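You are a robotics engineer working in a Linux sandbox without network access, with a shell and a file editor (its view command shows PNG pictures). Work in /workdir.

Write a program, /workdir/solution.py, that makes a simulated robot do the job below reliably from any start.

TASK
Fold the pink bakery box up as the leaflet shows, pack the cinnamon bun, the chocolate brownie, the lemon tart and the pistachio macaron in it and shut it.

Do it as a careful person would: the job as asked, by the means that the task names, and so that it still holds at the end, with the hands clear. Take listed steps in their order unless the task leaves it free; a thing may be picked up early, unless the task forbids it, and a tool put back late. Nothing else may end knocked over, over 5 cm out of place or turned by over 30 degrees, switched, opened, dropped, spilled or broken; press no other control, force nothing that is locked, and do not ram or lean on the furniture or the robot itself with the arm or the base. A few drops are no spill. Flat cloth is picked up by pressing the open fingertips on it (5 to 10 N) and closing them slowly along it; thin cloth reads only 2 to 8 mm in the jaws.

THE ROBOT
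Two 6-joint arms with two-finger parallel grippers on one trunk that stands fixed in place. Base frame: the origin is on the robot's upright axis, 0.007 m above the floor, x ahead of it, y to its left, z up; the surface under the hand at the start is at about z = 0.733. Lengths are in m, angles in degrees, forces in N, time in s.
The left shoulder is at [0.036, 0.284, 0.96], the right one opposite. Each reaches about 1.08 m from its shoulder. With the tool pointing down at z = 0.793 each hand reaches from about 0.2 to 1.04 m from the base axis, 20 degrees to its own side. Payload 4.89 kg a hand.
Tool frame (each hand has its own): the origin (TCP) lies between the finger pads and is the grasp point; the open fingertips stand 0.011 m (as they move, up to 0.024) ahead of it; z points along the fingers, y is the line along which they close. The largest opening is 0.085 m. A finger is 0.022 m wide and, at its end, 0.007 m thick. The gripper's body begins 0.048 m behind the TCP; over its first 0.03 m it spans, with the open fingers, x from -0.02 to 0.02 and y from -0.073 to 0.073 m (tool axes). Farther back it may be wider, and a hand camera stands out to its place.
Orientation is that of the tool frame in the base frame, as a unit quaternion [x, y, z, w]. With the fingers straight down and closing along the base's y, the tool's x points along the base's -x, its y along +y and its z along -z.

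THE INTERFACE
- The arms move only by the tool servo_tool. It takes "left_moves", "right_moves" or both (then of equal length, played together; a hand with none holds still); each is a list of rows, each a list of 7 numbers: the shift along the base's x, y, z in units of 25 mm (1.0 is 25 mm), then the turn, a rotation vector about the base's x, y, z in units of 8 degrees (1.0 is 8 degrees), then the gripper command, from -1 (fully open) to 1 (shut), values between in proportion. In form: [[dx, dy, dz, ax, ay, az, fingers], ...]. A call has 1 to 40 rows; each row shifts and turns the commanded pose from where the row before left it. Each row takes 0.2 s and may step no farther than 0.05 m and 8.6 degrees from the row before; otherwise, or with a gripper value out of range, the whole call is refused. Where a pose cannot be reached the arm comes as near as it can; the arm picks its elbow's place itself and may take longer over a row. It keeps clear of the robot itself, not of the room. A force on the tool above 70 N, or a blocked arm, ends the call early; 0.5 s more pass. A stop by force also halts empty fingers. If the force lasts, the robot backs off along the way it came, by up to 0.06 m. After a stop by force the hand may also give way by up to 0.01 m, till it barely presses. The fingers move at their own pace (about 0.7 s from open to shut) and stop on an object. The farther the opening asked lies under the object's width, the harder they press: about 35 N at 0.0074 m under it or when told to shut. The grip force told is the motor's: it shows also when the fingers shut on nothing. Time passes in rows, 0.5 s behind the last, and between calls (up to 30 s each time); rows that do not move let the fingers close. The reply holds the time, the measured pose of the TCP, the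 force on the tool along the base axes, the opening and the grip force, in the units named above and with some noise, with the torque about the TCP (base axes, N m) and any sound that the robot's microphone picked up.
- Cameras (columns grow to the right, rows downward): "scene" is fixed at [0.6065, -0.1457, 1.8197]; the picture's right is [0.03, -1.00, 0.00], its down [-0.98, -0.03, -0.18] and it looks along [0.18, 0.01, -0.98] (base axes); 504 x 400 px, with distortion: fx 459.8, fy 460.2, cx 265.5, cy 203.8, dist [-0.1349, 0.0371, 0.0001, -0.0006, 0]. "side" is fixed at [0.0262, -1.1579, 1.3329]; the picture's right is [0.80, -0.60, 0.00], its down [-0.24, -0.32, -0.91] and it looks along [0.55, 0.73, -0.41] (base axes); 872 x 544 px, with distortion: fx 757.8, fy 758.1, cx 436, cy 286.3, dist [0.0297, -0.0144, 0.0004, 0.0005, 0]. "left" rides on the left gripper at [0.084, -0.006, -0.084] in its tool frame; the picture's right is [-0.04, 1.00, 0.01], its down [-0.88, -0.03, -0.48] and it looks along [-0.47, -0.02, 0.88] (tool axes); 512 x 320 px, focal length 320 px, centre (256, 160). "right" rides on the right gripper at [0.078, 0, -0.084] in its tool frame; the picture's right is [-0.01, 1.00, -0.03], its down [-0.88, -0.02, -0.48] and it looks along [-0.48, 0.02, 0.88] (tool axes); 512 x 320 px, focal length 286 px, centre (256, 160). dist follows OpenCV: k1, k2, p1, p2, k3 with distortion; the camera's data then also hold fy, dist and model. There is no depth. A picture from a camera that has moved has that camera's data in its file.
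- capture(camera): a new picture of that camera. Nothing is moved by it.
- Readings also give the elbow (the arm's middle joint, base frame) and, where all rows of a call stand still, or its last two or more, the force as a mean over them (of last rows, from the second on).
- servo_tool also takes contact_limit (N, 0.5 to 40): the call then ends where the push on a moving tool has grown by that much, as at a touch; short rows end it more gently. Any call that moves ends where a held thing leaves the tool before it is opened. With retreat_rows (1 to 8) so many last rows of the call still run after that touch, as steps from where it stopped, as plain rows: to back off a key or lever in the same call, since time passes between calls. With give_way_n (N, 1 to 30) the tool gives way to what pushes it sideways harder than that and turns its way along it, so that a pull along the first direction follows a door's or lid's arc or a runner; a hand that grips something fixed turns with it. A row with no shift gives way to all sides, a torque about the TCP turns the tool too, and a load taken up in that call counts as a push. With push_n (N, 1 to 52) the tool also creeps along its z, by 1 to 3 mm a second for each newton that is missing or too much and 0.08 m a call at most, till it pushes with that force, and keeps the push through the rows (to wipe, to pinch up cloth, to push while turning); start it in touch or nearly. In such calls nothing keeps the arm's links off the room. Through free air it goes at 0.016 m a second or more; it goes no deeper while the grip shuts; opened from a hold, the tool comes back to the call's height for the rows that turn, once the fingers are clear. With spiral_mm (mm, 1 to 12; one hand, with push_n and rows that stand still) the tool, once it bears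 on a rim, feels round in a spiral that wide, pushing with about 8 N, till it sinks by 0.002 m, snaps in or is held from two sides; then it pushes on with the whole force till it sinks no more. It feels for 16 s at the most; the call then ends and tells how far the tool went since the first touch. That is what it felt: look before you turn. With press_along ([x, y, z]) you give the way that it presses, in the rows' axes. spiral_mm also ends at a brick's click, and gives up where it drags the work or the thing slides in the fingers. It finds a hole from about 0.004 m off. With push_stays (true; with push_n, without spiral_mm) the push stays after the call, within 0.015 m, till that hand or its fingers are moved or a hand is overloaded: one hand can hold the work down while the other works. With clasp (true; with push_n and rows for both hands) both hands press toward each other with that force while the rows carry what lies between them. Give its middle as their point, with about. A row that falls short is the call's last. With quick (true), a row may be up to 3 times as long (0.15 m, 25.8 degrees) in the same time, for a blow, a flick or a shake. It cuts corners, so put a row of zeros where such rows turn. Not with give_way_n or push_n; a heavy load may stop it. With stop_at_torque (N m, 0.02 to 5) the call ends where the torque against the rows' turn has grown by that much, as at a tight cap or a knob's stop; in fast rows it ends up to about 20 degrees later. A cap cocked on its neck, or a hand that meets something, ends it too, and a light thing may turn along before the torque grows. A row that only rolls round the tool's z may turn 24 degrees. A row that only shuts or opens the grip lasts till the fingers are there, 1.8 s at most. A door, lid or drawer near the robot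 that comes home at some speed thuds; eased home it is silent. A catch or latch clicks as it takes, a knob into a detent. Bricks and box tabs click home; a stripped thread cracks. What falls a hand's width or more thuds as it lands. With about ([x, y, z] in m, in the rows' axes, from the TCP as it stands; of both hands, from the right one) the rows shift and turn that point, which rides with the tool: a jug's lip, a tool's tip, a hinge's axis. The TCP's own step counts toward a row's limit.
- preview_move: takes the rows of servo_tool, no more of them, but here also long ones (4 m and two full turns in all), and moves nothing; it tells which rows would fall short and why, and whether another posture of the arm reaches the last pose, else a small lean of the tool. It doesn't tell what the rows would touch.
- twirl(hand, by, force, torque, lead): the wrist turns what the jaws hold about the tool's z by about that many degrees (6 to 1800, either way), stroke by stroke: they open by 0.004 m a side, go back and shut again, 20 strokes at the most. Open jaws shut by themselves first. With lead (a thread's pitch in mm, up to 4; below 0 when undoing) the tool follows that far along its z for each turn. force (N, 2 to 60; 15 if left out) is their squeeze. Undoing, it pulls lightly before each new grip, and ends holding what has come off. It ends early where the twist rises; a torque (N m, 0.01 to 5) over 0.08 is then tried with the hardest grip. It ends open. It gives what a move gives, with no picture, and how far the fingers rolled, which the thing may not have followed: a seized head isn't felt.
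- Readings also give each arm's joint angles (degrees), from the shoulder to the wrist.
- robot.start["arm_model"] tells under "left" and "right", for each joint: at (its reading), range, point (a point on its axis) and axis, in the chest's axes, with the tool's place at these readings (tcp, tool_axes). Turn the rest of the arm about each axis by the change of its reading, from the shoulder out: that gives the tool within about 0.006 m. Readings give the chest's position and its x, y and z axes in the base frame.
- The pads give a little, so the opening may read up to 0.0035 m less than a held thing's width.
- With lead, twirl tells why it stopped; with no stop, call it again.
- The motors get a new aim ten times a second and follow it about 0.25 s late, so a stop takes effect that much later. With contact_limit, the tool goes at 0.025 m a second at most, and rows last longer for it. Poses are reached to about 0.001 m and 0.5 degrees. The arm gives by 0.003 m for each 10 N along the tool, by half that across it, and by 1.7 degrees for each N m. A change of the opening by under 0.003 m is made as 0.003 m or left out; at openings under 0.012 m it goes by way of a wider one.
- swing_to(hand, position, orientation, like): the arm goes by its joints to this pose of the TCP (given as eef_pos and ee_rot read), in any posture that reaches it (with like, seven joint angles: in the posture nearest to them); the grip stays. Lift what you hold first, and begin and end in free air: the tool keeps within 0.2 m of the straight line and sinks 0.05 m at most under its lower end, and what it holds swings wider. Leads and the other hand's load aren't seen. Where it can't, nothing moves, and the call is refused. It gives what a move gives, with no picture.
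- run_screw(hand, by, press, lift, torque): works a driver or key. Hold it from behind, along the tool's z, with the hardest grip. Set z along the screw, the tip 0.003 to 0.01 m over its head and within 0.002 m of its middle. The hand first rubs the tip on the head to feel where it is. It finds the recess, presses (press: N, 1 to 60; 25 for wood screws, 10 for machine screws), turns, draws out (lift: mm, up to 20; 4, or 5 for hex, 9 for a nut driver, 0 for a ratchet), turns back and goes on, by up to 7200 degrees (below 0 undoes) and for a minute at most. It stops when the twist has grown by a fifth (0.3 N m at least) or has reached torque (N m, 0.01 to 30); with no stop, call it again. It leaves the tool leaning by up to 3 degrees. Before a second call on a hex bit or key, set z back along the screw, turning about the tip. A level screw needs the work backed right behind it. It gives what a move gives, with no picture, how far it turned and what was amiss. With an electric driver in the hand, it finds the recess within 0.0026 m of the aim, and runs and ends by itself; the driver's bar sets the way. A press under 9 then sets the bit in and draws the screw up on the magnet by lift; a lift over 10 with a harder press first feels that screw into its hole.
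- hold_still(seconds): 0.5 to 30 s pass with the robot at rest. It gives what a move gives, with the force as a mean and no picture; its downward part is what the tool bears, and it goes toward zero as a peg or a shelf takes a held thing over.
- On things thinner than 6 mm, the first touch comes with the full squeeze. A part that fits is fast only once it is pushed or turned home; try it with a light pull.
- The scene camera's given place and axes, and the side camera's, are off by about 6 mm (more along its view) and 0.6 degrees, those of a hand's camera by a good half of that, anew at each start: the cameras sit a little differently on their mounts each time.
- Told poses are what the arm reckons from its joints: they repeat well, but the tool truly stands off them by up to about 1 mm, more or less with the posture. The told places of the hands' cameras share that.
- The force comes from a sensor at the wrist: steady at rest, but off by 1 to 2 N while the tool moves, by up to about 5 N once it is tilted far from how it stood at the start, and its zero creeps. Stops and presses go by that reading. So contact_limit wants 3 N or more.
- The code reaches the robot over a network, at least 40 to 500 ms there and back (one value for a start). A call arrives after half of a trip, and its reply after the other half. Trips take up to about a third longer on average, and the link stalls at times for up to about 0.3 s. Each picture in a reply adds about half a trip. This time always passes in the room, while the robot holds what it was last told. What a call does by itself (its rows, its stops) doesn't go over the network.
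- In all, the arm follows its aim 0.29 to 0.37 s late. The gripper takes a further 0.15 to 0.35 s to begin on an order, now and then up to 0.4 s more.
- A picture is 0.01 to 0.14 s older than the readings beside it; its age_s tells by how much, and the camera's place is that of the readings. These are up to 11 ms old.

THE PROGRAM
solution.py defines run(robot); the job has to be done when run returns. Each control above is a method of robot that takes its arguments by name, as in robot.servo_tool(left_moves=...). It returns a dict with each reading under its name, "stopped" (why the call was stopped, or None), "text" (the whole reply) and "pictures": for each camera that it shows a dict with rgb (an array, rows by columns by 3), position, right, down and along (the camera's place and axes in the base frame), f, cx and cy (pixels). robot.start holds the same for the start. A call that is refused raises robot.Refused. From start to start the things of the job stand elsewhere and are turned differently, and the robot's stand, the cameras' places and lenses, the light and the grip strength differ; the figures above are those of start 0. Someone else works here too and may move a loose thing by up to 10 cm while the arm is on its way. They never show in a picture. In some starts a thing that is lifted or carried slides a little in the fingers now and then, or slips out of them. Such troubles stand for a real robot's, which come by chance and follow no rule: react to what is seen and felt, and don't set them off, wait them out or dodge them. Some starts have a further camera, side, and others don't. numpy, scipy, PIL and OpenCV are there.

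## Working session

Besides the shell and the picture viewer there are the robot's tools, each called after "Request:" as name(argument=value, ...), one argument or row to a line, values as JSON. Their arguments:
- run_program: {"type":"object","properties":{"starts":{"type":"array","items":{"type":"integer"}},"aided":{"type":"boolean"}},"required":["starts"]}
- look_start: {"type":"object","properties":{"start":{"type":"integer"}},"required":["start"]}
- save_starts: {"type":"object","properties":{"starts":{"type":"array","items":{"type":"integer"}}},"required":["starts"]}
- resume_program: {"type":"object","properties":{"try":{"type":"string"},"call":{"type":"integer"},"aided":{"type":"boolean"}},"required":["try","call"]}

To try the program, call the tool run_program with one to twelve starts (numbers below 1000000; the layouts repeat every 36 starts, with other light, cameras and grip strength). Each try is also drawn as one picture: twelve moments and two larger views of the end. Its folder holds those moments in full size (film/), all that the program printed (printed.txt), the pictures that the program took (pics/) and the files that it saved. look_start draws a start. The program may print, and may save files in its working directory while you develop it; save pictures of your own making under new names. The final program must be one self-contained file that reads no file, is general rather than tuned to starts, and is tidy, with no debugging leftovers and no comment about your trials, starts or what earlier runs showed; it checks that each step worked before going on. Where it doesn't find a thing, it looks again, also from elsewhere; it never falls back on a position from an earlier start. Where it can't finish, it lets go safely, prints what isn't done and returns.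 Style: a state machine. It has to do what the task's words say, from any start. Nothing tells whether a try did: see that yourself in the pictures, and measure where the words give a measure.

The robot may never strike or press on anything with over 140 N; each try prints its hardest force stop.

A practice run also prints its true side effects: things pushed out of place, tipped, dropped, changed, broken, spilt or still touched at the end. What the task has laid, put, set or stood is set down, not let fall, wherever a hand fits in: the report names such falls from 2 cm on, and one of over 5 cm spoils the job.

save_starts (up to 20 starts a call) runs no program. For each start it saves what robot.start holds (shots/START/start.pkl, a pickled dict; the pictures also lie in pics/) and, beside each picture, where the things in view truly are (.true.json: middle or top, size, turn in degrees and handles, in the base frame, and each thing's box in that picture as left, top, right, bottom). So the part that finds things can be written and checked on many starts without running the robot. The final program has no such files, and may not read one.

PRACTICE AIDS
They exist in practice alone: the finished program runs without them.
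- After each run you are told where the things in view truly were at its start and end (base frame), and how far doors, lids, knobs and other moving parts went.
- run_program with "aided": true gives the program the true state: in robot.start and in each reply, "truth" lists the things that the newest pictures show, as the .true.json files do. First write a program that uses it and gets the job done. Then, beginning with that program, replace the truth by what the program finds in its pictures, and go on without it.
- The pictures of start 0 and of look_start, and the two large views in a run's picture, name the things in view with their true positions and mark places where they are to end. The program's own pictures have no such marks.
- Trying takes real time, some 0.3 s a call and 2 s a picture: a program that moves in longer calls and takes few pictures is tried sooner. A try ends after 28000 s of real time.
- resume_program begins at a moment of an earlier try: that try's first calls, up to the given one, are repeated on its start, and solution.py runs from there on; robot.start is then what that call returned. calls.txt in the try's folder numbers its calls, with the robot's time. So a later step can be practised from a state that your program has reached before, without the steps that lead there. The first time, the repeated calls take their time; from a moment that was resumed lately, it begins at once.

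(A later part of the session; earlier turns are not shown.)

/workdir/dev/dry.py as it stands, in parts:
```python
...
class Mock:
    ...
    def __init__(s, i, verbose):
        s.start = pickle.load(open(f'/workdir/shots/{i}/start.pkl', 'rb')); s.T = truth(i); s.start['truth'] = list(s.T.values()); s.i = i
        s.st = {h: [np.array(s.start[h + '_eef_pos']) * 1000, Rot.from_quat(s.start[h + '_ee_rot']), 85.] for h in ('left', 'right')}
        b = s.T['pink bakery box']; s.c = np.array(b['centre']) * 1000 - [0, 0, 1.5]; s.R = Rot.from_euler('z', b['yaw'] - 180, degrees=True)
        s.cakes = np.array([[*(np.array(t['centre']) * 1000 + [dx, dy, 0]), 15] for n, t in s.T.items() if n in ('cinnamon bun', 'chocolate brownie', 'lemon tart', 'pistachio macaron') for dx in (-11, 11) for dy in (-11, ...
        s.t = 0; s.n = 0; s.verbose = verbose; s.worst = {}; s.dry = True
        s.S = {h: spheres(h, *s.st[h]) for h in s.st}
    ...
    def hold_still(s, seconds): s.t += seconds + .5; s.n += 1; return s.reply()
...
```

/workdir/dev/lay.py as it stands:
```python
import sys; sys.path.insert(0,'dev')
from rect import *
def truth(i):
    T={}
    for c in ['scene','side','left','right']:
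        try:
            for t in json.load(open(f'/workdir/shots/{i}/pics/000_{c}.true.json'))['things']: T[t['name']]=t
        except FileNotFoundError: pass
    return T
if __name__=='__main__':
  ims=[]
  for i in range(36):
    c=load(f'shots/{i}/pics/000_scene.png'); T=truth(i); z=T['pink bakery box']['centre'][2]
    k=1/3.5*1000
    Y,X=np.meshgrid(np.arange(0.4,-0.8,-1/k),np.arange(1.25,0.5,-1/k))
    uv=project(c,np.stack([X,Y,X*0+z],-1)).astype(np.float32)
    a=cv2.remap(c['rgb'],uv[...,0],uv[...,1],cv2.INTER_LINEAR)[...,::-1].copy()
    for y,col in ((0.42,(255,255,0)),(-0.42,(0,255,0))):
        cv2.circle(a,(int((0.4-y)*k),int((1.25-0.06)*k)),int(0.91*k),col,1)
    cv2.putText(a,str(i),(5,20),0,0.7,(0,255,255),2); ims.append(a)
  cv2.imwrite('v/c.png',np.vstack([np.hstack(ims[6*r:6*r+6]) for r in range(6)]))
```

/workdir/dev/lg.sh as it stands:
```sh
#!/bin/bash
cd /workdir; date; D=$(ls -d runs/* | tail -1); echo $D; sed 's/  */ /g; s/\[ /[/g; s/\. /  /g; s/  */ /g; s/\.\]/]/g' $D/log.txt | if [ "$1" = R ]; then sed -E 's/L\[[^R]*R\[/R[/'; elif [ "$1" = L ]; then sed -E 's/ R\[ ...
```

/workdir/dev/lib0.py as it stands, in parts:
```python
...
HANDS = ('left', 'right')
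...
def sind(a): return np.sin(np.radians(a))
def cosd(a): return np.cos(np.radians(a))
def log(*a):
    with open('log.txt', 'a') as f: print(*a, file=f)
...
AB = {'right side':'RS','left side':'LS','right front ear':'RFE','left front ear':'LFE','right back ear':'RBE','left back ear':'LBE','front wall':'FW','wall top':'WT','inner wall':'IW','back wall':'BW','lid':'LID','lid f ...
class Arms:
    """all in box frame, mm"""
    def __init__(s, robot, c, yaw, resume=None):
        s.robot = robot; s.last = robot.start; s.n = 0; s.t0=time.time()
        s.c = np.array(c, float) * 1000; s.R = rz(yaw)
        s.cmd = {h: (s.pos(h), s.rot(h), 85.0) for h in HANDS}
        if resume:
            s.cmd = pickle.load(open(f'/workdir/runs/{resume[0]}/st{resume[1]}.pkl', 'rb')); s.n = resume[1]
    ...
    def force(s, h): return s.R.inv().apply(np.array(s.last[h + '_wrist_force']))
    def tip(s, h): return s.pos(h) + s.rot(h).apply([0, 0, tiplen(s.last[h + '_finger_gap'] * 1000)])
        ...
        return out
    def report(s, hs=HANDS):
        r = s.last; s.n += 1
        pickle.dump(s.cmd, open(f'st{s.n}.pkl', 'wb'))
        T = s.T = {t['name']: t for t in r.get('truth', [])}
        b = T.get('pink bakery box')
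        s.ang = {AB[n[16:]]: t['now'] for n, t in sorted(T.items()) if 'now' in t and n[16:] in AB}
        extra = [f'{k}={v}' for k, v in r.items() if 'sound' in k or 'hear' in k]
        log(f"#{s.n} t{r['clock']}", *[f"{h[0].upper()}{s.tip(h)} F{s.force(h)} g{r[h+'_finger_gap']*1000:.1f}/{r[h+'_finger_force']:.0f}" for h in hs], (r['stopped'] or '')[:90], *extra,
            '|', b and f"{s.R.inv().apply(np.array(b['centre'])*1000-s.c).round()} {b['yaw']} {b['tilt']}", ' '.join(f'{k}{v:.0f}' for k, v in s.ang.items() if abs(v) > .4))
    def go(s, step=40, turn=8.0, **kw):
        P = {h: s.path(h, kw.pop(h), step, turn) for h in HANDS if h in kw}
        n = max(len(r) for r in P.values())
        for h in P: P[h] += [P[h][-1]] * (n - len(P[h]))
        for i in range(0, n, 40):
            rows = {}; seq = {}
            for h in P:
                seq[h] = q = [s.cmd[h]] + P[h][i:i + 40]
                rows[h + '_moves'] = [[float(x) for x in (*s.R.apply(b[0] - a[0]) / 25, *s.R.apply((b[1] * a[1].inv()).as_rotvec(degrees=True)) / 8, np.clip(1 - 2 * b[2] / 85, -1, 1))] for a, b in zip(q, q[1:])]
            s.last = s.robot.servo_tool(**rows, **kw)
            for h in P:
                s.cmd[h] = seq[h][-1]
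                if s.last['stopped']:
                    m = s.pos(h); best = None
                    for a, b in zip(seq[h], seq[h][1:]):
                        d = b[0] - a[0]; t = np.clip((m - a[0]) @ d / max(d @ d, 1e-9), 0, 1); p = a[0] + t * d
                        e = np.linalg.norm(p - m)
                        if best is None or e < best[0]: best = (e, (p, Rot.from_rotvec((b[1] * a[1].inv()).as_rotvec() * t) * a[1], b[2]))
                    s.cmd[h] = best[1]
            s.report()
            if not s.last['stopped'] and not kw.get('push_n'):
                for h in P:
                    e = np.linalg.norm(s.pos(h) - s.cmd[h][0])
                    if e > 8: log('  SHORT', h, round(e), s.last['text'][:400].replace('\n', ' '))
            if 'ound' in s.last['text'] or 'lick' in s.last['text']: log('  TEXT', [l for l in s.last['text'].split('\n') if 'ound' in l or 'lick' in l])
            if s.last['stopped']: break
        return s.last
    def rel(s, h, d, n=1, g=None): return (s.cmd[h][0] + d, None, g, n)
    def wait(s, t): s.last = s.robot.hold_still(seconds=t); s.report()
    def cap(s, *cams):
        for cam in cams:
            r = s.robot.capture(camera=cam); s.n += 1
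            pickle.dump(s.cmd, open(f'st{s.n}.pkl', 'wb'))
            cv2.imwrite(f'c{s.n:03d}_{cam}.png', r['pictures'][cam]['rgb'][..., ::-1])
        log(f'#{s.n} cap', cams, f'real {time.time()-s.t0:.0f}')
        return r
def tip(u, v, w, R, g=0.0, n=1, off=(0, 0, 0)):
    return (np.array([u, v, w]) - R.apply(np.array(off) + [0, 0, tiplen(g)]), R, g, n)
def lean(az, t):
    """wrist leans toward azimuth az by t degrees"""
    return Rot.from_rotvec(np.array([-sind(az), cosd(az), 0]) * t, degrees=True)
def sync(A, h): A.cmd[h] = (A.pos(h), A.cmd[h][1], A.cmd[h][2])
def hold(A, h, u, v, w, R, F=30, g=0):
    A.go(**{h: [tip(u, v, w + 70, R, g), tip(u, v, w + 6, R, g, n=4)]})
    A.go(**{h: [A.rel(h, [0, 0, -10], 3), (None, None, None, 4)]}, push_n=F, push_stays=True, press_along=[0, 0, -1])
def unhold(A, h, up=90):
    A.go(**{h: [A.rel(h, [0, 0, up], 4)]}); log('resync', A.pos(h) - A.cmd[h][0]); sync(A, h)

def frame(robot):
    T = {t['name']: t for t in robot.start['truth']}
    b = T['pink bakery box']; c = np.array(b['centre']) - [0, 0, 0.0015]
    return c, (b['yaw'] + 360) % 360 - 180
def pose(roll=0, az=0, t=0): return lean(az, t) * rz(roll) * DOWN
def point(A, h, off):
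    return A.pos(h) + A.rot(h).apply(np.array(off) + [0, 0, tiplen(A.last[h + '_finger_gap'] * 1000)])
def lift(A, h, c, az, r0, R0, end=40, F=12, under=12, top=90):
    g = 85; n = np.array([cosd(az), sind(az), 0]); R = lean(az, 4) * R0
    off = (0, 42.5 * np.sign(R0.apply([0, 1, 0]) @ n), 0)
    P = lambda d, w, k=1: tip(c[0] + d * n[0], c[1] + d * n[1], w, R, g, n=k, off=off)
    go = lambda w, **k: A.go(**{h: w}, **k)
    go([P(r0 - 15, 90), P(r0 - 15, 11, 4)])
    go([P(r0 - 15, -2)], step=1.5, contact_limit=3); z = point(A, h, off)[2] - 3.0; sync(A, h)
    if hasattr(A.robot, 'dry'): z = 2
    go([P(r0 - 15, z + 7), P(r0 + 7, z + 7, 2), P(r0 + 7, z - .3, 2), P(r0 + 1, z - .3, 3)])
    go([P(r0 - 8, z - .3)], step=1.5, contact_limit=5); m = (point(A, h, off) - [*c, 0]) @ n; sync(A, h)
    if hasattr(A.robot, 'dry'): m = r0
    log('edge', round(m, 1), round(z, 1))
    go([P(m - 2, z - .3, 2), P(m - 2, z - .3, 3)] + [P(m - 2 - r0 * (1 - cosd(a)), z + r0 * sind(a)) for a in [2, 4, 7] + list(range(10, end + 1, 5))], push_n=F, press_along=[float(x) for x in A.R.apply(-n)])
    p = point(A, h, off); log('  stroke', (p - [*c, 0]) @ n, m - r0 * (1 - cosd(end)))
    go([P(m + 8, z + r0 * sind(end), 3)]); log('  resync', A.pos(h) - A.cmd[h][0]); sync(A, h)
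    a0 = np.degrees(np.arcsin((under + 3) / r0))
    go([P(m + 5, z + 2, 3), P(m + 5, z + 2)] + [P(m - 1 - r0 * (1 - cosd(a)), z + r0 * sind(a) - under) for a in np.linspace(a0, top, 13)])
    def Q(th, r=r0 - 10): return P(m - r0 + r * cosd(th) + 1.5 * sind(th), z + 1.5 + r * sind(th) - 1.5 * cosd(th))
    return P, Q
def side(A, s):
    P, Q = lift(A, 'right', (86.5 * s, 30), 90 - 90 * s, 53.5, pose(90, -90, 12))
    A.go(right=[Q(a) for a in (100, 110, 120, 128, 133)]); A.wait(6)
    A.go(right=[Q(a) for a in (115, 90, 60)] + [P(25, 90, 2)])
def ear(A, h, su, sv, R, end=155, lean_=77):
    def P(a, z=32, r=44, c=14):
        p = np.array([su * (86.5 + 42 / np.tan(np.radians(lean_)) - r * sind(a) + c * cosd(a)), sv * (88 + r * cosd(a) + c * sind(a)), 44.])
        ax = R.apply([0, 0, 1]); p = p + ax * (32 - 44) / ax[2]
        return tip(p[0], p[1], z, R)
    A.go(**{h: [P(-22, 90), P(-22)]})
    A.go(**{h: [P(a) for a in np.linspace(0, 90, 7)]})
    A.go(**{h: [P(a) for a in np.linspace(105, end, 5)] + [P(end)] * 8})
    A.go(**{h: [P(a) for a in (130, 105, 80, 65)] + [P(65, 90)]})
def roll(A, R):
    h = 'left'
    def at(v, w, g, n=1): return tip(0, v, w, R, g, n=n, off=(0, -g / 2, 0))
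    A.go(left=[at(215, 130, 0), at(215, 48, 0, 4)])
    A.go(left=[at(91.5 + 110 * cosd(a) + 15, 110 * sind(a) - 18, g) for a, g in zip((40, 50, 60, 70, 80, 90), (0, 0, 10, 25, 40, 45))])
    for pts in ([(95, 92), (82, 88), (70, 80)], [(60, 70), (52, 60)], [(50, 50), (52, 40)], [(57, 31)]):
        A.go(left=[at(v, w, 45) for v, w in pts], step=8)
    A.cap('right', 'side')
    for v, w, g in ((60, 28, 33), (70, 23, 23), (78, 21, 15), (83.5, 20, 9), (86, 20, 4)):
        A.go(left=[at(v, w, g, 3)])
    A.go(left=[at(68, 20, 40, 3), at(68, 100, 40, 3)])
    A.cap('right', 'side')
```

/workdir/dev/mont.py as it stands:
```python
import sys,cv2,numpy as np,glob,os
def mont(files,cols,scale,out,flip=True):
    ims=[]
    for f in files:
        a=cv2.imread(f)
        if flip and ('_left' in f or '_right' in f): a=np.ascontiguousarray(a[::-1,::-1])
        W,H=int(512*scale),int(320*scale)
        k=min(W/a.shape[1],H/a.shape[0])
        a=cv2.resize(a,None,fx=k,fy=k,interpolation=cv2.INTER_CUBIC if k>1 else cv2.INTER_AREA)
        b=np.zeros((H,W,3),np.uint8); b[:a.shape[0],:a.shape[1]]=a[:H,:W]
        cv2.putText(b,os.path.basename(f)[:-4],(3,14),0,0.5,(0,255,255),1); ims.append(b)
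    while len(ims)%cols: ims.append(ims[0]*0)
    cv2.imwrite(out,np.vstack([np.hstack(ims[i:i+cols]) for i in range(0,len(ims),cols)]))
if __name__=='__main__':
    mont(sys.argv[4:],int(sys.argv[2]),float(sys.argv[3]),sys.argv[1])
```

```bash
cd /workdir; dev/lg.sh | sed 's/stopped in row.*|/STOP |/'
```

```text
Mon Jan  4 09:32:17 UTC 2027
runs/014_start0
#1 t2.7 L[-14.6 219.2 200 ] F[0.9 -0.7 0.4] g85.1/0 R[-78.9 -19.8 200.2] F[0.7 0.1 0.2] g85.1/0 | [0 0 2] 167.0 0 
#2 t5.1 L[-14.4 174.8 11.5] F[0.9 -0.7 1.2] g85.1/0 R[-78.9 -19.8 200.3] F[0.3 0.2 0.1] g85.1/0 | [0 0 2] 167.0 0 
#3 t7.2 L[-14 174.8 7.3] F[-11.9 0.5 42.4] g85.5/1 R[-80.8 -20.2 200.5] F[0.5 0.3 -0.3] g85.1/0 | [0 0 2] 167.0 0 
#4 t10.2 L[-14 174.8 7.4] F[-8.4 0.3 40.3] g85.5/1 R[-81.9 30.2 13.9] F[0.7 0.6 -0.3] g85.1/0 | [0 0 2] 167.0 0 
#5 t12.1 L[-14 174.8 7.4] F[-7.8 0.3 40.1] g85.5/1 R[-81.5 30.4 8.6] F[0.8 0.1 1.1] g85.1/0 STOP | [0 0 2] 167.0 0 
#6 t14.5 L[-13.9 174.8 7.4] F[-7.1 0.3 40.3] g85.5/1 R[-100 29.5 5.6] F[-1.4 0.2 3.2] g85.1/0 | [0 0 2] 167.0 0 
#7 t16.0 L[-13.9 174.8 7.4] F[-7.7 0.1 40.2] g85.5/1 R[-97 29.6 5.7] F[-1.2 -0.9 0.5] g85.1/1 STOP | [0 0 2] 167.0 0 
edge 53.5 2
#8 t19.7 L[-11.5 175.5 7.4] F[-1.6 -0.3 40 ] g85.8/1 R[-86.4 29.9 37.1] F[-11.2 -2.3 -1.5] g85.5/1 | [7 2 18] 169.0 6 BW-2 IW3 RS20 WT3
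 stroke 42.36018767051476 40.983377706865326
#9 t21.1 L[-11.5 175.4 7.4] F[-2.3 -0.1 40.4] g85.8/1 R[-104.3 29.7 38.4] F[1.3 0.1 -0.2] g85.1/0 | [7 1 2] 169.0 0 RS4
 resync [1.3 -0.3 -1 ]
#10 t25.2 L[-11.5 175.4 7.4] F[-2.8 -0 40.9] g85.8/2 R[-43.1 30.1 47.2] F[0.1 0.2 -0.7] g85.1/0 | [7 1 2] 169.0 0 RS4
#11 t27.0 L[-11.5 175.4 7.4] F[-2.2 -0.4 40.6] g85.8/2 R[-16.3 29.9 39.4] F[0.2 0.3 -0.3] g85.1/0 | [7 1 2] 169.0 0 RS4
#12 t33.6 L[-11.6 175.4 7.4] F[-2.1 -0.2 40.6] g85.8/1 R[-16.1 30 39.1] F[0.1 0.3 -0.2] g85.1/0 | [7 1 2] 169.0 0 RS4
#13 t35.3 L[-11.6 175.4 7.4] F[-2.5 0.3 40.3] g85.8/1 R[-69.7 30.1 92.9] F[1 0.2 -1 ] g85.1/0 | [7 1 2] 169.0 0 RS4
#14 t37.7 L[-11.5 175.3 7.4] F[-2.8 0.4 41 ] g85.8/1 R[82.5 30.7 13.7] F[1.1 0.1 0.3] g85.1/0 | [7 1 2] 169.0 0 RS4
#15 t39.7 L[-11.4 175.3 7.4] F[-2.5 0.5 41.2] g85.8/1 R[82.8 30.3 8.7] F[1.1 -0 1.3] g85.1/1 STOP | [7 1 2] 169.0 0 RS4
#16 t42.0 L[-11.7 175.1 7.4] F[-2.8 -0 41.1] g85.8/1 R[101.4 28.3 5.8] F[10 -1.9 1.4] g85.5/1 | [6 0 2] 168.0 0 RS4
#17 t43.5 L[-12.1 175 7.1] F[-3.2 0.2 41.2] g85.8/2 R[99.9 28.9 5.7] F[0.7 -0.4 0.9] g85.1/0 STOP | [3 1 2] 168.0 0 RS4
edge 53.5 2
#18 t47.2 L[-12.5 174.8 7 ] F[-4.7 -0.5 41.5] g85.8/2 R[90.7 29.2 39.4] F[10.7 -3.2 -0.6] g85.5/0 | [0 0 12] 167.0 4 BW-2 IW2 LS26 RS4 WT2
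 stroke 46.64192879595447 40.983377706865326
#19 t48.5 L[-12.6 174.7 7.1] F[-4.5 -0.5 40.9] g85.8/2 R[109.5 30.7 38 ] F[0.1 -0.2 -0.4] g85.1/0 | [0 0 2] 167.0 0 LS7 RS4
 resync [3.9 0.6 -1.4]
#20 t52.7 L[-12.8 174.7 7.3] F[-4.4 -0.8 40.7] g85.8/1 R[45.1 30.1 48.6] F[5.3 0.7 2.9] g85.1/1 | [-1 -0 2] 167.0 0 LS89 RS4
#21 t54.4 L[-12.8 174.7 7.3] F[-4.3 -0.8 41.2] g85.8/2 R[17.8 30.2 40.7] F[4.7 -0.3 1.2] g85.1/0 | [-1 -0 2] 167.0 0 LS128 RS4
#22 t61.0 L[-12.8 174.7 7.2] F[-4.6 -1 41.1] g85.8/1 R[17.7 30.1 40.6] F[4.3 -0.2 1.3] g85.1/1 | [-1 -0 2] 167.0 0 LS128 RS4
#23 t62.8 L[-12.8 174.7 7.2] F[-4.2 -1.1 40.9] g85.8/1 R[69.8 29.9 93.4] F[1 0.1 -0.5] g85.1/0 | [-1 -0 2] 167.0 0 LS75 RS4
#24 t64.5 L[-12.7 174.7 7.2] F[-5.1 -0.7 41.5] g85.8/1 R[125.8 129.8 32.2] F[1.5 0 0.2] g0.0/27 | [-1 -0 2] 167.0 0 LS75 RS4
#25 t66.7 L[-13.7 172.5 7 ] F[-5.3 -4.7 39.8] g86.9/3 R[54.8 115.6 37.7] F[11.4 21 5.9] g0.0/28 | [-20 -6 8] 161.0 3 BW2 FW-15 IW5 LBE-1 LFE40 LS109 RS4 WT7
 SHORT right 10 clock: 66.7 left_eef_pos: [0.7754, -0.0693, 0.7485] left_ee_rot: [-0.604, 0.773, -0.116, -0.152] left_wrist_force: [-6.2, -3.4, 39.8] left_still pressing with: 42 left_ft_torque: [0.46, 0.78, -0.6] left_finger_gap: 0.0869 left_finger_force: 3.4 left_joint angles: [19.3, 63.9, 0.0, 53.1, 118.8, 68.0, 95.7] left_elbow: [0.418, 0.287, 1.147] right_eef_pos: [0.8259, -0.1537, 0.792] right_ee_rot: [-0.6
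#26 t70.0 L[-15.3 172.2 5.4] F[-10.6 -8.6 40.1] g87.7/6 R[65.3 59.6 32.2] F[2.1 0.8 -1.3] g0.0/28 | [-55 -13 2] 151.0 1 BW1 FW-3 IW1 LBE-0 LFE19 LS92 RS4 WT1
#27 t72.0 L[-15.3 172.2 5.4] F[-10.1 -7.8 40 ] g87.7/5 R[62.9 125.1 90.1] F[1.3 0.1 -1 ] g0.0/28 | [-55 -13 2] 151.0 1 FW-2 IW1 LBE-0 LFE18 LS75 RS4 WT1
#28 t74.5 L[-15.3 172.2 5.4] F[-10.8 -8.1 40.7] g87.7/6 R[126.5 -123.5 33 ] F[0.1 -0.1 0.2] g0.0/28 | [-55 -13 2] 151.0 1 FW-2 IW1 LBE-0 LFE18 LS75 RS4 WT1
#29 t76.7 L[-15.3 172.2 5.4] F[-10 -8.9 39.8] g87.7/6 R[53 -101.9 32.5] F[0.3 -0.1 0 ] g0.0/28 | [-55 -13 2] 151.0 1 BW0 FW-2 IW1 LBE-0 LFE18 LS75 WT1
#30 t80.0 L[-15.3 172.2 5.6] F[-10.3 -8.3 40.4] g88.1/6 R[65.6 -53.5 32.7] F[-0.3 -0.3 0.2] g0.0/28 | [-55 -13 2] 151.0 1 BW0 FW-2 IW1 LBE-0 LFE18 LS75 RS4 WT1
#31 t81.5 L[-15.3 172.3 5.6] F[-11.7 -7.7 40.6] g88.1/5 R[62.8 -119 48.1] F[0.1 -0.2 -0.1] g0.0/28 STOP | [-55 -13 2] 151.0 1 BW0 FW-2 IW1 LBE-0 LFE18 LS75 WT1
#32 t82.8 L[-15.2 172.4 5.6] F[-9.7 -8.2 39.9] g88.1/6 R[-51.3 -121.7 72.6] F[0.6 0.1 -0.4] g0.0/28 STOP | [-55 -13 2] 151.0 1 BW0 FW-2 IW1 LBE-0 LFE18 LS75 WT1
#33 t85.2 L[-15.2 172.4 5.5] F[-11.1 -8.9 42.5] g88.1/6 R[-52.5 -101.9 31.1] F[0 -0.2 0.3] g0.0/28 | [-55 -13 2] 151.0 1 BW0 FW-2 IW1 LBE-0 LFE18 LS75 RBE1 WT1
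#34 t88.5 L[-15.1 172.4 5.5] F[-10.9 -8.7 42.6] g88.1/5 R[-65.3 -54 31.5] F[0.6 -0.4 0.1] g0.0/28 | [-55 -13 2] 151.0 1 BW0 FW-2 IW1 LBE-0 LFE18 LS75 RBE1 RS4 WT1
#35 t90.4 L[-15.1 172.4 5.5] F[-10.7 -8.4 41.8] g88.1/6 R[-62.8 -119.3 89.5] F[-0 0.2 -0.6] g0.0/28 | [-55 -13 2] 151.0 1 BW0 FW-2 IW1 LBE-0 LFE18 LS75 WT1
#36 t92.6 L[-15.2 172.4 5.5] F[-11.3 -8.4 42.6] g88.1/5 R[-0.6 -47.5 10.5] F[1.1 0.2 -0.1] g0.0/28 | [-55 -13 2] 151.0 1 BW0 FW-2 IW1 LBE-0 LFE18 LS74 RS4 WT1
#37 t94.8 L[-15.4 172.4 5.5] F[-8.9 -8.8 40.2] g88.1/6 R[-0.2 -47.6 5.8] F[-10.3 -0.7 35.7] g0.0/25 | [-55 -13 2] 151.0 0 LBE-0 LFE18 LS71 RS4
#38 t97.2 L[-14.8 175.2 92.3] F[1.1 -0.3 0.4] g85.1/0 R[0.2 -47.7 5.8] F[-9.3 -0.5 35.5] g0.0/26 | [-54 -12 2] 151.0 0 LBE-0 LFE18 LS70 RS4
 SHORT left 20 clock: 97.2 left_eef_pos: [0.7749, -0.0661, 0.8346] left_ee_rot: [-0.612, 0.767, -0.118, -0.149] left_wrist_force: [1.0, -0.5, 0.4] left_ft_torque: [0.08, 0.14, -0.05] left_finger_gap: 0.0851 left_finger_force: 0.1 left_joint angles: [19.2, 57.4, 0.0, 52.7, 112.5, 68.2, 96.9] left_elbow: [0.396, 0.296, 1.1888] right_eef_pos: [0.7367, -0.2977, 0.7612] right_ee_rot: [-0.616, 0.772, 0.096, 0.123] rig
resync [0.2 0.2 -19.7]
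#39 t100.7 L[-121.9 120.3 31.8] F[-0.4 -1.1 1.2] g0.0/28 R[0.5 -47.8 5.8] F[-8.7 -0.6 35.6] g0.0/25 | [-54 -12 2] 151.0 0 LBE-0 LFE18 LS70 RBE1 RS4
#40 t102.9 L[-48.8 99.1 32.4] F[0.4 -0.5 0.9] g0.0/28 R[0.7 -47.7 5.8] F[-8.3 0.2 34.8] g0.0/25 | [-54 -12 2] 151.0 0 LBE-0 LFE18 LS70 RBE1 RS4
#41 t106.2 L[-61.2 51.1 32.1] F[0.3 -1 0.4] g0.0/28 R[1 -47.8 5.8] F[-7.5 -0.2 35 ] g0.0/25 | [-54 -12 2] 151.0 0 LBE-0 LFE18 LS70 RBE1 RS4
#42 t108.2 L[-58.6 116.8 90 ] F[0.5 -0.9 -0.2] g0.0/28 R[1.1 -47.8 5.8] F[-7 -0.1 34.3] g0.0/25 | [-54 -12 2] 151.0 0 LBE-0 LFE18 LS70 RBE1 RS4
#44 cap ('side', 'right') real 176
#45 t110.5 L[1 144.5 14.4] F[0 -0.6 0.3] g85.1/0 R[1.2 -47.3 5.7] F[-7 -0.1 34.8] g0.0/25 | [-54 -12 2] 151.0 0 LBE-0 LFE18 LS70 RS4
#46 t112.8 L[1.2 144.5 6.6] F[-0.3 -1 1.6] g85.1/0 R[1.3 -47.3 5.7] F[-6.2 -0.1 34.6] g0.0/25 STOP | [-54 -12 2] 151.0 0 LBE-0 LFE18 LS70 RS4
#47 t115.1 L[0.4 162.3 6 ] F[-0.5 2.7 4.6] g85.1/0 R[1.4 -47.3 5.7] F[-6.3 0.7 34.1] g0.0/25 | [-52 -13 2] 151.0 0 LBE-0 LFE18 LS70 RS4
#48 t117.0 L[0.3 152 6.4] F[0.3 1.3 3.2] g85.1/1 R[1.5 -47.3 5.7] F[-6.3 0.5 34.2] g0.0/25 | [-52 -13 2] 151.0 0 LBE-0 LFE18 LS70 RS4
edge 110.5 2
#49 t120.8 L[-0.6 94.3 73.7] F[-0.1 -0.5 0.2] g85.1/0 R[1.8 -47.3 5.7] F[-5.5 1 34 ] g0.0/25 | [-52 -13 2] 151.0 0 LBE-0 LFE18 LS70 RBE1 RS4
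 stroke 45.182545899553276 84.64791096464707
#50 t122.1 L[-0.2 130.2 74.6] F[0.2 -1.1 0.2] g85.1/0 R[1.8 -47.3 5.7] F[-5.7 0.1 34.4] g0.0/25 | [-52 -13 2] 151.0 0 LBE-0 LFE18 LS70 RBE1 RS4
 SHORT left 37 clock: 122.1 left_eef_pos: [0.7761, -0.1159, 0.8174] left_ee_rot: [0.108, 0.988, -0.046, 0.101] left_wrist_force: [0.0, -1.1, 0.2] left_ft_torque: [0.18, 0.01, 0.04] left_finger_gap: 0.0851 left_finger_force: 0.1 left_joint angles: [28.0, 60.1, 0.0, 51.1, 123.8, 89.3, 15.6] left_elbow: [0.3819, 0.2409, 1.1719] right_eef_pos: [0.7382, -0.2978, 0.7611] right_ee_rot: [-0.616, 0.772, 0.095, 0.126] rig
 resync [-0.2 -37.4 -1.4]
#51 t126.3 L[-0.3 76.9 94.9] F[-0.3 -0.4 0.2] g85.1/0 R[2 -47.5 5.8] F[-4.9 1 33.8] g0.0/25 | [-52 -13 2] 151.0 0 LBE-0 LFE18 LS70 RBE1 RS4
#52 t128.0 L[-0.4 128.9 137.5] F[-0.5 -0.6 0 ] g85.1/0 R[2.1 -47.5 5.8] F[-4.8 0.2 34 ] g0.0/24 | [-52 -13 2] 151.0 0 LBE-0 LFE18 LS70 RBE1 RS4
#53 t130.2 L[0 215.1 47.7] F[-0.5 -0.2 0.4] g0.0/28 R[2.2 -47.6 5.8] F[-5 1 34.5] g0.0/25 | [-52 -13 2] 151.0 0 LBE-0 LFE18 LS70 RS4
#54 t132.1 L[-0.2 128.8 91.4] F[-0.4 0 0.1] g44.8/0 R[2.3 -47.6 5.8] F[-4.1 1.1 33.4] g0.0/25 | [-52 -13 2] 151.0 0 LBE-0 LFE18 LS70 RBE1 RS4
#55 t134.1 L[-0.8 92.8 79.2] F[-0.2 0.1 0 ] g44.8/0 R[2.3 -47.6 5.8] F[-4.3 0.7 34 ] g0.0/25 | [-52 -13 2] 151.0 0 LBE-0 LFE18 LS70 RBE1 RS4
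#56 t135.6 L[0.1 74.6 60.1] F[-0.2 -0 0.1] g44.8/0 R[2.4 -47.6 5.8] F[-4.5 0.9 34.3] g0.0/25 | [-52 -13 2] 151.0 0 LBE-0 LFE18 LS70 RBE1 RS4
#57 t137.1 L[0.1 74.6 39.5] F[0.2 -0.4 0.5] g44.8/0 R[2.4 -47.6 5.8] F[-4 0.8 34.1] g0.0/25 | [-52 -13 2] 151.0 0 LBE-0 LFE18 LS70 RBE1 RS4
#58 t138.3 L[-0.1 79.7 31.1] F[-0.6 -1.2 1.5] g44.8/0 R[2.4 -47.6 5.8] F[-4 0.5 34.2] g0.0/25 | [-52 -13 2] 151.0 0 LBE-0 LFE18 LS70 RBE1 RS4
#60 cap ('right', 'side') real 231
#61 t140.0 L[-0.4 76.5 27.5] F[-0.5 -0.5 0.8] g32.9/0 R[2.5 -47.5 5.8] F[-3.9 0.7 34.3] g0.0/25 | [-52 -13 2] 151.0 0 LBE-0 LFE18 LS70 RBE1 RS4
#62 t141.5 L[0.2 81.6 22.6] F[-0.3 -0.9 0.6] g23.3/0 R[2.5 -47.5 5.8] F[-3.5 0.6 33.5] g0.0/25 | [-52 -13 2] 151.0 0 LBE-0 LFE18 LS70 RBE1 RS4
#63 t142.8 L[0.3 85.5 20.7] F[-0.5 -0.9 0.6] g15.2/0 R[2.6 -47.6 5.8] F[-3.5 0.7 33.5] g0.0/25 | [-52 -13 2] 151.0 0 LBE-0 LFE18 LS70 RBE1 RS4
#64 t144.2 L[0.2 87.6 20.3] F[0 -0.6 0.4] g8.9/0 R[2.6 -47.6 5.8] F[-3.6 0.6 34.3] g0.0/26 | [-52 -13 2] 151.0 0 LBE-0 LFE18 LS70 RBE1 RS4
#65 t146.3 L[0.2 88 20 ] F[0.1 -0.6 0.7] g4.4/0 R[2.6 -47.6 5.8] F[-3.1 0.9 33.7] g0.0/25 | [-52 -13 2] 151.0 0 LBE-0 LFE18 LS70 RBE1 RS4
#66 t149.1 L[0.3 88 99.9] F[0.4 -0.3 -0.3] g40.3/0 R[2.8 -47.7 5.7] F[-2.9 0.8 33.5] g0.0/25 | [-52 -13 2] 151.0 0 LBE-0 LFE18 LS70 RBE1 RS4
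#68 cap ('right', 'side') real 252
```

```bash
cd /workdir; ls runs/014_start0/film; python3 dev/mont.py v/a.png 2 1.6 runs/014_start0/film/0[5-6]*.png
```

```text
00_0s.png
01_10s.png
02_21s.png
03_40s.png
04_53s.png
05_67s.png
06_80s.png
07_90s.png
08_103s.png
09_122s.png
10_137s.png
11_149s.png
```

View /workdir/v/a.png

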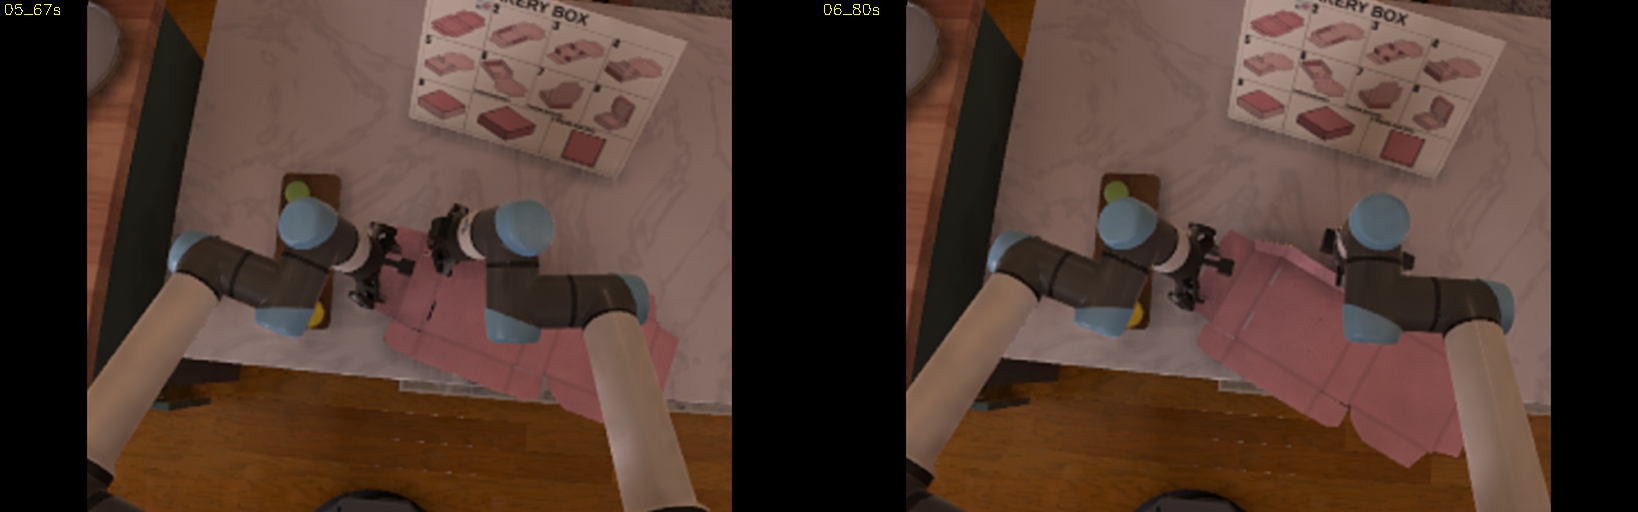

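```bash
cd /workdir/dev; python3 - <<'E'
import re
s=open('lib0.py').read()
s=s.replace("hasattr(A.robot, 'dry')","A.dry").replace("s.robot = robot;","s.robot = robot; s.dry = 'dry' in robot.start; s.ang = {}; s.shown = {};")
a=s.index("    def report"); b=s.index("    def go(")
s=s[:a]+'''    def report(s, hs=HANDS):
        r = s.last; s.n += 1
        pickle.dump(s.cmd, open(f'st{s.n}.pkl', 'wb'))
        T = s.T = {t['name']: t for t in r.get('truth', [])}
        b = T.get('pink bakery box')
        s.ang.update({AB[n[16:]]: t['now'] for n, t in sorted(T.items()) if 'now' in t and n[16:] in AB})
        new = {k: v for k, v in s.ang.items() if abs(v - s.shown.get(k, 0)) > .9}; s.shown.update(new)
        f = lambda x, d=0: ','.join(f'{v:.{d}f}' for v in x)
        bx = b and f"[{f(s.R.inv().apply(np.array(b['centre'])*1000-s.c))} {(b['yaw']-s.R.as_euler('xyz',degrees=True)[2])%360-180:.0f} {b['tilt']}]"
        log(f"#{s.n} {r['clock']:.0f}s", *[f"{h[0].upper()}({f(s.tip(h))}) F({f(s.force(h))}) g{r[h+'_finger_gap']*1000:.0f}/{r[h+'_finger_force']:.0f}" for h in hs], 'STOP ' + r['stopped'][-40:] * ('as much' not in r['stopped']) if r['stopped'] else '',
            bx if bx != s.shown.get('box') else '', ' '.join(f'{k}{v:.0f}' for k, v in new.items()))
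        s.shown['box'] = bx
'''+s[b:]
s=s.replace("            s.report()\n            if not","            s.report(list(P))\n            if not").replace(", s.last['text'][:400].replace('\\n', ' '))",")").replace("seconds=t); s.report()","seconds=t); s.report([])")
a=s.index("def ear("); b=s.index("def roll(")
s=s[:a]+'''def ear(A, h, su, sv, R, end=158):
    def P(a, z=19, c=14):
        r = np.interp(a, (20, 110), (46, 40))
        return tip(su * (91 - r * sind(a) + c * cosd(a)), sv * (88 + r * cosd(a) + c * sind(a)), z, R)
    A.go(**{h: [P(-32, 90), P(-32, 90), P(-32)]}, step=30)
    A.go(**{h: [P(a) for a in np.linspace(-15, 45, 5)]})
    A.go(**{h: [P(a) for a in np.linspace(60, 90, 3)]})
    A.go(**{h: [P(a) for a in np.linspace(105, end, 5)] + [P(end)] * 8})
    A.go(**{h: [P(a) for a in (130, 105, 80, 65)] + [P(65, 90)]})
'''+s[b:]
s=s.replace("(86.5 * s, 30)","(86.5 * s, -15)")
open('lib0.py','w').write(s)
s=open('dry.py').read().replace("s.dry = True","s.start['dry'] = True"); open('dry.py','w').write(s)
E
cat > e8.py <<'E'
def run(robot):
    A = Arms(robot, *frame(robot))
    bad=lambda k,v: not A.dry and A.ang[k]<v
    A.go(right=[tip(-80,-60,200,pose(90,-90,12),85)], left=[tip(-15,150,200,pose(-90,135,17),0)])
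    hold(A,'left',3,72,5,pose(-90,135,17),40)
    side(A,-1)
    if bad('RS',60): return
    side(A,1)
    if bad('LS',60): return
    ear(A,'right',1,-1,pose(90))
    if bad('LBE',50): return
    ear(A,'right',-1,-1,pose(90))
    unhold(A,'left',110); hold(A,'left',-60,185,5,pose(0,135,17),30)
    ear(A,'right',1,1,pose(90))
    hold(A,'right',0,-48,5,pose(90,-90,18),35)
    unhold(A,'left',110)
    RL=pose(0,180,12)
    ear(A,'left',-1,1,pose(0,135,17))
    A.cap('side','right')
    P,Q=lift(A,'left',(0,91.5),90,110.5,RL,40,9,16,75)
    A.go(left=[P(60,94,3),P(80,135,2)])
    if bad('FW',20): return
    roll(A,RL)
E
cat lib0.py e8.py > ../solution.py; python3 dry.py 0 | cut -c1-900
cat > lg.sh <<'E'
#!/bin/bash
cd /workdir; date; N=$(ls runs | tail -1 | cut -d_ -f1); for D in runs/${N}_*; do echo $D; sed 's/  */ /g; s/-0,/0,/g; s/-0)/0)/g' $D/log.txt; done
E
```

```text
== 0: 75 calls 179 s 
```

Request:
run_program(
  starts=[0],
  aided=true,
)

```text
start 0: the program ran to its end; ended at 36 s after 13 calls; force stops 0; side effects: bakebox is still touched; picture: runs/015_start0/film.png
truly, at the start (base frame, m): pink bakery box middle [0.749, -0.244, 0.734], turned 167.0 degrees; cinnamon bun middle [0.841, 0.051, 0.758], turned -176.0 degrees; pink bakery box inside top [0.748, -0.246, 0.736], turned 167.0 degrees; chocolate brownie middle [0.775, 0.102, 0.756], turned -14.0 degrees; lemon tart middle [0.697, 0.066, 0.755], turned -113.0 degrees; pistachio macaron middle [0.918, 0.107, 0.757], turned 52.0 degrees; pink bakery box right side middle [0.638, -0.219, 0.734], turned to 0.0 degrees (shut 90.0, open 0.0); pink bakery box right back ear middle [0.613, -0.334, 0.734], turned to 0.0 degrees (shut 90.0, open 0.0); pink bakery box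 back wall middle [0.723, -0.359, 0.734], turned to -0.0 degrees (shut 90.0, open 0.0); pink bakery box right front ear middle [0.664, -0.105, 0.734], turned to -0.0 degrees (shut 90.0, open 0.0); pink bakery box right lid wing middle [0.597, -0.451, 0.734], turned to 0.0 degrees (shut 90.0, open 0.0); pink bakery box lid middle [0.698, -0.47, 0.734], turned to 0.0 degrees (shut 90.0, open 0.0); pink bakery box front wall middle [0.775, -0.129, 0.734], turned to -0.0 degrees (shut 90.0, open 0.0); pink bakery box left side middle [0.859, -0.269, 0.734], turned to 0.0 degrees (shut 90.0, open 0.0); pink bakery box left back ear middle [0.833, -0.384, 0.734], turned to 0.0 degrees (shut 90.0, open 0.0); pink bakery box wall top middle [0.781, -0.1, 0.734], turned to -0.0 degrees (shut 90.0, open 0.0)
truly, at the end (base frame, m): pink bakery box middle [0.752, -0.245, 0.734], turned 168.0 degrees; cinnamon bun middle [0.841, 0.051, 0.758], turned -176.0 degrees; pink bakery box inside top [0.752, -0.246, 0.736], turned 168.0 degrees; chocolate brownie middle [0.775, 0.102, 0.756], turned -14.0 degrees; lemon tart middle [0.697, 0.066, 0.755], turned -113.0 degrees; pistachio macaron middle [0.918, 0.107, 0.757], turned 52.0 degrees; pink bakery box front wall middle [0.777, -0.129, 0.734], turned to 0.0 degrees (shut 90.0, open 0.0); pink bakery box wall top middle [0.783, -0.1, 0.734], turned to -0.0 degrees (shut 90.0, open 0.0); pink bakery box inner wall middle [0.789, -0.071, 0.734], turned to -0.0 degrees (shut 90.0, open 0.0); pink bakery box right side middle [0.642, -0.221, 0.737], turned to 6.1 degrees (shut 90.0, open 0.0); pink bakery box right front ear middle [0.666, -0.106, 0.737], turned to 0.0 degrees (shut 90.0, open 0.0); pink bakery box left front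 ear middle [0.887, -0.153, 0.734], turned to 0.0 degrees (shut 90.0, open 0.0); pink bakery box left side middle [0.863, -0.268, 0.734], turned to 0.0 degrees (shut 90.0, open 0.0); pink bakery box right back ear middle [0.617, -0.336, 0.737], turned to 0.0 degrees (shut 90.0, open 0.0); pink bakery box back wall middle [0.728, -0.36, 0.734], turned to -0.0 degrees (shut 90.0, open 0.0); pink bakery box left back ear middle [0.838, -0.383, 0.734], turned to -0.0 degrees (shut 90.0, open 0.0)
truly, parts that move: pink bakery box right side turns from 90 (shut) to 0 (open) degrees: 0 at the start, 0 to 6.1 on the way, 6.1 at the end; pink bakery box right back ear turns from 90 (shut) to 0 (open) degrees: 0 at the start, 0 to 0 on the way, 0 at the end; pink bakery box back wall turns from 90 (shut) to 0 (open) degrees: -0 at the start, -0 to -0 on the way, -0 at the end; pink bakery box right front ear turns from 90 (shut) to 0 (open) degrees: -0 at the start, -0 to -0 on the way, 0 at the end; pink bakery box right lid wing turns from 90 (shut) to 0 (open) degrees: 0 at the start, 0 to 0 on the way, 0 at the end; pink bakery box lid turns from 90 (shut) to 0 (open) degrees: 0 at the start, 0 to 0 on the way, 0 at the end; pink bakery box front wall turns from 90 (shut) to 0 (open) degrees: -0 at the start, -0 to -0 on the way, 0 at the end; pink bakery box left side turns from 90 (shut) to 0 (open) degrees: 0 at the start, 0 to 0 on the way, 0 at the end
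```

```bash
cd /workdir; dev/lg.sh
```

```text
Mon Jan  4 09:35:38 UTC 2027
runs/015_start0
#1 3s L(-15,150,200) F(0,-1,0) g0/28 R(-79,-60,200) F(1,1,0) g85/0 [0,0,2 0 0] 
#2 6s L(3,72,11) F(0,-1,1) g0/28 
#3 8s L(4,72,5) F(-10,1,41) g0/25 
#4 11s R(-82,-14,13) F(1,0,0) g85/0 
#5 13s R(-82,-15,9) F(0,0,1) g85/0 STOP 
#6 15s R(-99,-15,6) F(0,0,1) g85/0 
#7 17s R(-97,-15,6) F(-1,-1,0) g85/1 STOP 
edge 52.5 2.8
#8 20s R(-76,-15,40) F(0,0,-1) g85/0 [3,1,2 1 0] RS3
 stroke 32.38015295082022 39.96600708728269
#9 22s R(-99,-15,40) F(1,0,-1) g85/0 
 resync [ 5.6 0.1 -0.3]
#10 26s R(-41,-15,48) F(1,0,-1) g85/0 [3,0,2 1 0] RS6
#11 28s R(-14,-15,40) F(1,0,-1) g85/0 
#12 34s 
#13 36s R(-69,-15,93) F(1,0,-1) g85/0 
```

```bash
cd /workdir/dev; cat > e9.py <<'E'
def creep(A, s, tilt, F, dz, ln, z0):
    h='right'; g=85; az=90-90*s; n=np.array([s,0,0.]); r0=53.5; c=(86.5*s,20)
    R0=pose(90,-90,tilt); R=lean(az,ln)*R0; off=(0,42.5*np.sign(R0.apply([0,1,0])@n),0)
    P=lambda d,w,k=1: tip(c[0]+d*s,c[1],w,R,g,n=k,off=off)
    z=z0+11*sind(tilt)+7*sind(ln)
    A.go(right=[P(r0+12,15),P(r0+12,z+dz,3),P(r0+5,z+dz,2)])
    kw=dict(push_n=F,press_along=[float(x) for x in A.R.apply(-n)])
    m=r0+5
    A.go(right=[P(m,z+dz,9)]+[P(m-r0*(1-cosd(a)),z+r0*sind(a)) for a in (5,10,16)],**kw)
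    k='LS' if s>0 else 'RS'; out=[]
    for i in range(5):
        out.append(f"{A.last['clock']:.1f}s a{A.ang[k]:.1f} d{point(A,h,off)[2]-z-r0*sind(A.ang[k]):.2f} F{A.force(h)@n:.0f}/{A.force(h)[2]:.1f}")
        A.last=A.robot.hold_still(seconds=0.6); A.report([])
    log('RES',s,tilt,F,dz,ln,' | '.join(out))
    A.go(right=[P(m+15,20,3)]); sync(A,h)
def run(robot):
    A = Arms(robot, *frame(robot))
    A.go(right=[tip(100,0,200,pose(90),85)], left=[tip(-45,150,200,pose(-90,135,17),0)])
    hold(A,'left',-50,60,5,pose(-90,135,17),45)
    A.go(right=[tip(60,-40,12,pose(90),85)]); A.go(right=[tip(60,-40,-2,pose(90),85)],step=1.5,contact_limit=3); z0=A.tip('right')[2]-3; sync(A,'right'); log('RES z0',z0)
    A.go(right=[tip(60,-40,20,pose(90),85)])
    for v in [(0,12,-.3,4),(12,12,-.3,4),(12,12,-2,4),(12,20,-2,4),(0,20,-2,4),(0,12,-2,2.6),(0,8,-1,2.6),(25,15,-2,3)]:
        creep(A,1,*v,z0)
E
cat lib0.py e9.py > ../solution.py; python3 dry.py 0 | cut -c1-900
```

```text
== 0: 70 calls 118 s 
```

Request:
run_program(
  starts=[0],
  aided=true,
)

```text
start 0: the program ran to its end; ended at 115 s after 70 calls; force stops 0; side effects: bakebox is still touched; picture: runs/016_start0/film.png
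truly, at the start (base frame, m): pink bakery box middle [0.749, -0.244, 0.734], turned 167.0 degrees; cinnamon bun middle [0.841, 0.051, 0.758], turned -176.0 degrees; pink bakery box inside top [0.748, -0.246, 0.736], turned 167.0 degrees; chocolate brownie middle [0.775, 0.102, 0.756], turned -14.0 degrees; lemon tart middle [0.697, 0.066, 0.755], turned -113.0 degrees; pistachio macaron middle [0.918, 0.107, 0.757], turned 52.0 degrees; pink bakery box right side middle [0.638, -0.219, 0.734], turned to 0.0 degrees (shut 90.0, open 0.0); pink bakery box right back ear middle [0.613, -0.334, 0.734], turned to 0.0 degrees (shut 90.0, open 0.0); pink bakery box back wall middle [0.723, -0.359, 0.734], turned to -0.0 degrees (shut 90.0, open 0.0); pink bakery box right front ear middle [0.664, -0.105, 0.734], turned to -0.0 degrees (shut 90.0, open 0.0); pink bakery box right lid wing middle [0.597, -0.451, 0.734], turned to 0.0 degrees (shut 90.0, open 0.0); pink bakery box lid middle [0.698, -0.47, 0.734], turned to 0.0 degrees (shut 90.0, open 0.0); pink bakery box front wall middle [0.775, -0.129, 0.734], turned to -0.0 degrees (shut 90.0, open 0.0); pink bakery box left side middle [0.859, -0.269, 0.734], turned to 0.0 degrees (shut 90.0, open 0.0); pink bakery box left back ear middle [0.833, -0.384, 0.734], turned to 0.0 degrees (shut 90.0, open 0.0); pink bakery box wall top middle [0.781, -0.1, 0.734], turned to -0.0 degrees (shut 90.0, open 0.0)
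truly, at the end (base frame, m): pink bakery box middle [0.749, -0.246, 0.734], turned 166.0 degrees; cinnamon bun middle [0.841, 0.051, 0.758], turned -176.0 degrees; pink bakery box inside top [0.749, -0.248, 0.736], turned 166.0 degrees; chocolate brownie middle [0.775, 0.102, 0.756], turned -14.0 degrees; lemon tart middle [0.697, 0.066, 0.755], turned -113.0 degrees; pistachio macaron middle [0.918, 0.107, 0.757], turned 52.0 degrees; pink bakery box left side middle [0.858, -0.273, 0.742], turned to 15.9 degrees (shut 90.0, open 0.0); pink bakery box front wall middle [0.777, -0.131, 0.734], turned to 0.0 degrees (shut 90.0, open 0.0); pink bakery box right front ear middle [0.667, -0.105, 0.734], turned to 0.0 degrees (shut 90.0, open 0.0); pink bakery box right side middle [0.639, -0.219, 0.734], turned to 0.0 degrees (shut 90.0, open 0.0); pink bakery box left front ear middle [0.886, -0.159, 0.741], turned to -0.0 degrees (shut 90.0, open 0.0); pink bakery box wall top middle [0.784, -0.102, 0.734], turned to -0.0 degrees (shut 90.0, open 0.0); pink bakery box inner wall middle [0.791, -0.074, 0.734], turned to -0.0 degrees (shut 90.0, open 0.0); pink bakery box left back ear middle [0.83, -0.387, 0.741], turned to -0.0 degrees (shut 90.0, open 0.0); pink bakery box back wall middle [0.721, -0.361, 0.734], turned to 0.0 degrees (shut 90.0, open 0.0); pink bakery box right back ear middle [0.612, -0.334, 0.734], turned to 0.0 degrees (shut 90.0, open 0.0)
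truly, parts that move: pink bakery box right side turns from 90 (shut) to 0 (open) degrees: 0 at the start, 0 to 0 on the way, 0 at the end; pink bakery box right back ear turns from 90 (shut) to 0 (open) degrees: 0 at the start, 0 to 0 on the way, 0 at the end; pink bakery box back wall turns from 90 (shut) to 0 (open) degrees: -0 at the start, -0 to -0 on the way, 0 at the end; pink bakery box right front ear turns from 90 (shut) to 0 (open) degrees: -0 at the start, -0 to -0 on the way, 0 at the end; pink bakery box right lid wing turns from 90 (shut) to 0 (open) degrees: 0 at the start, 0 to 0 on the way, 0 at the end; pink bakery box lid turns from 90 (shut) to 0 (open) degrees: 0 at the start, 0 to 0 on the way, 0 at the end; pink bakery box front wall turns from 90 (shut) to 0 (open) degrees: -0 at the start, -0 to -0 on the way, 0 at the end; pink bakery box left side turns from 90 (shut) to 0 (open) degrees: 0 at the start, 0 to 32.7 on the way, 15.9 at the end
```

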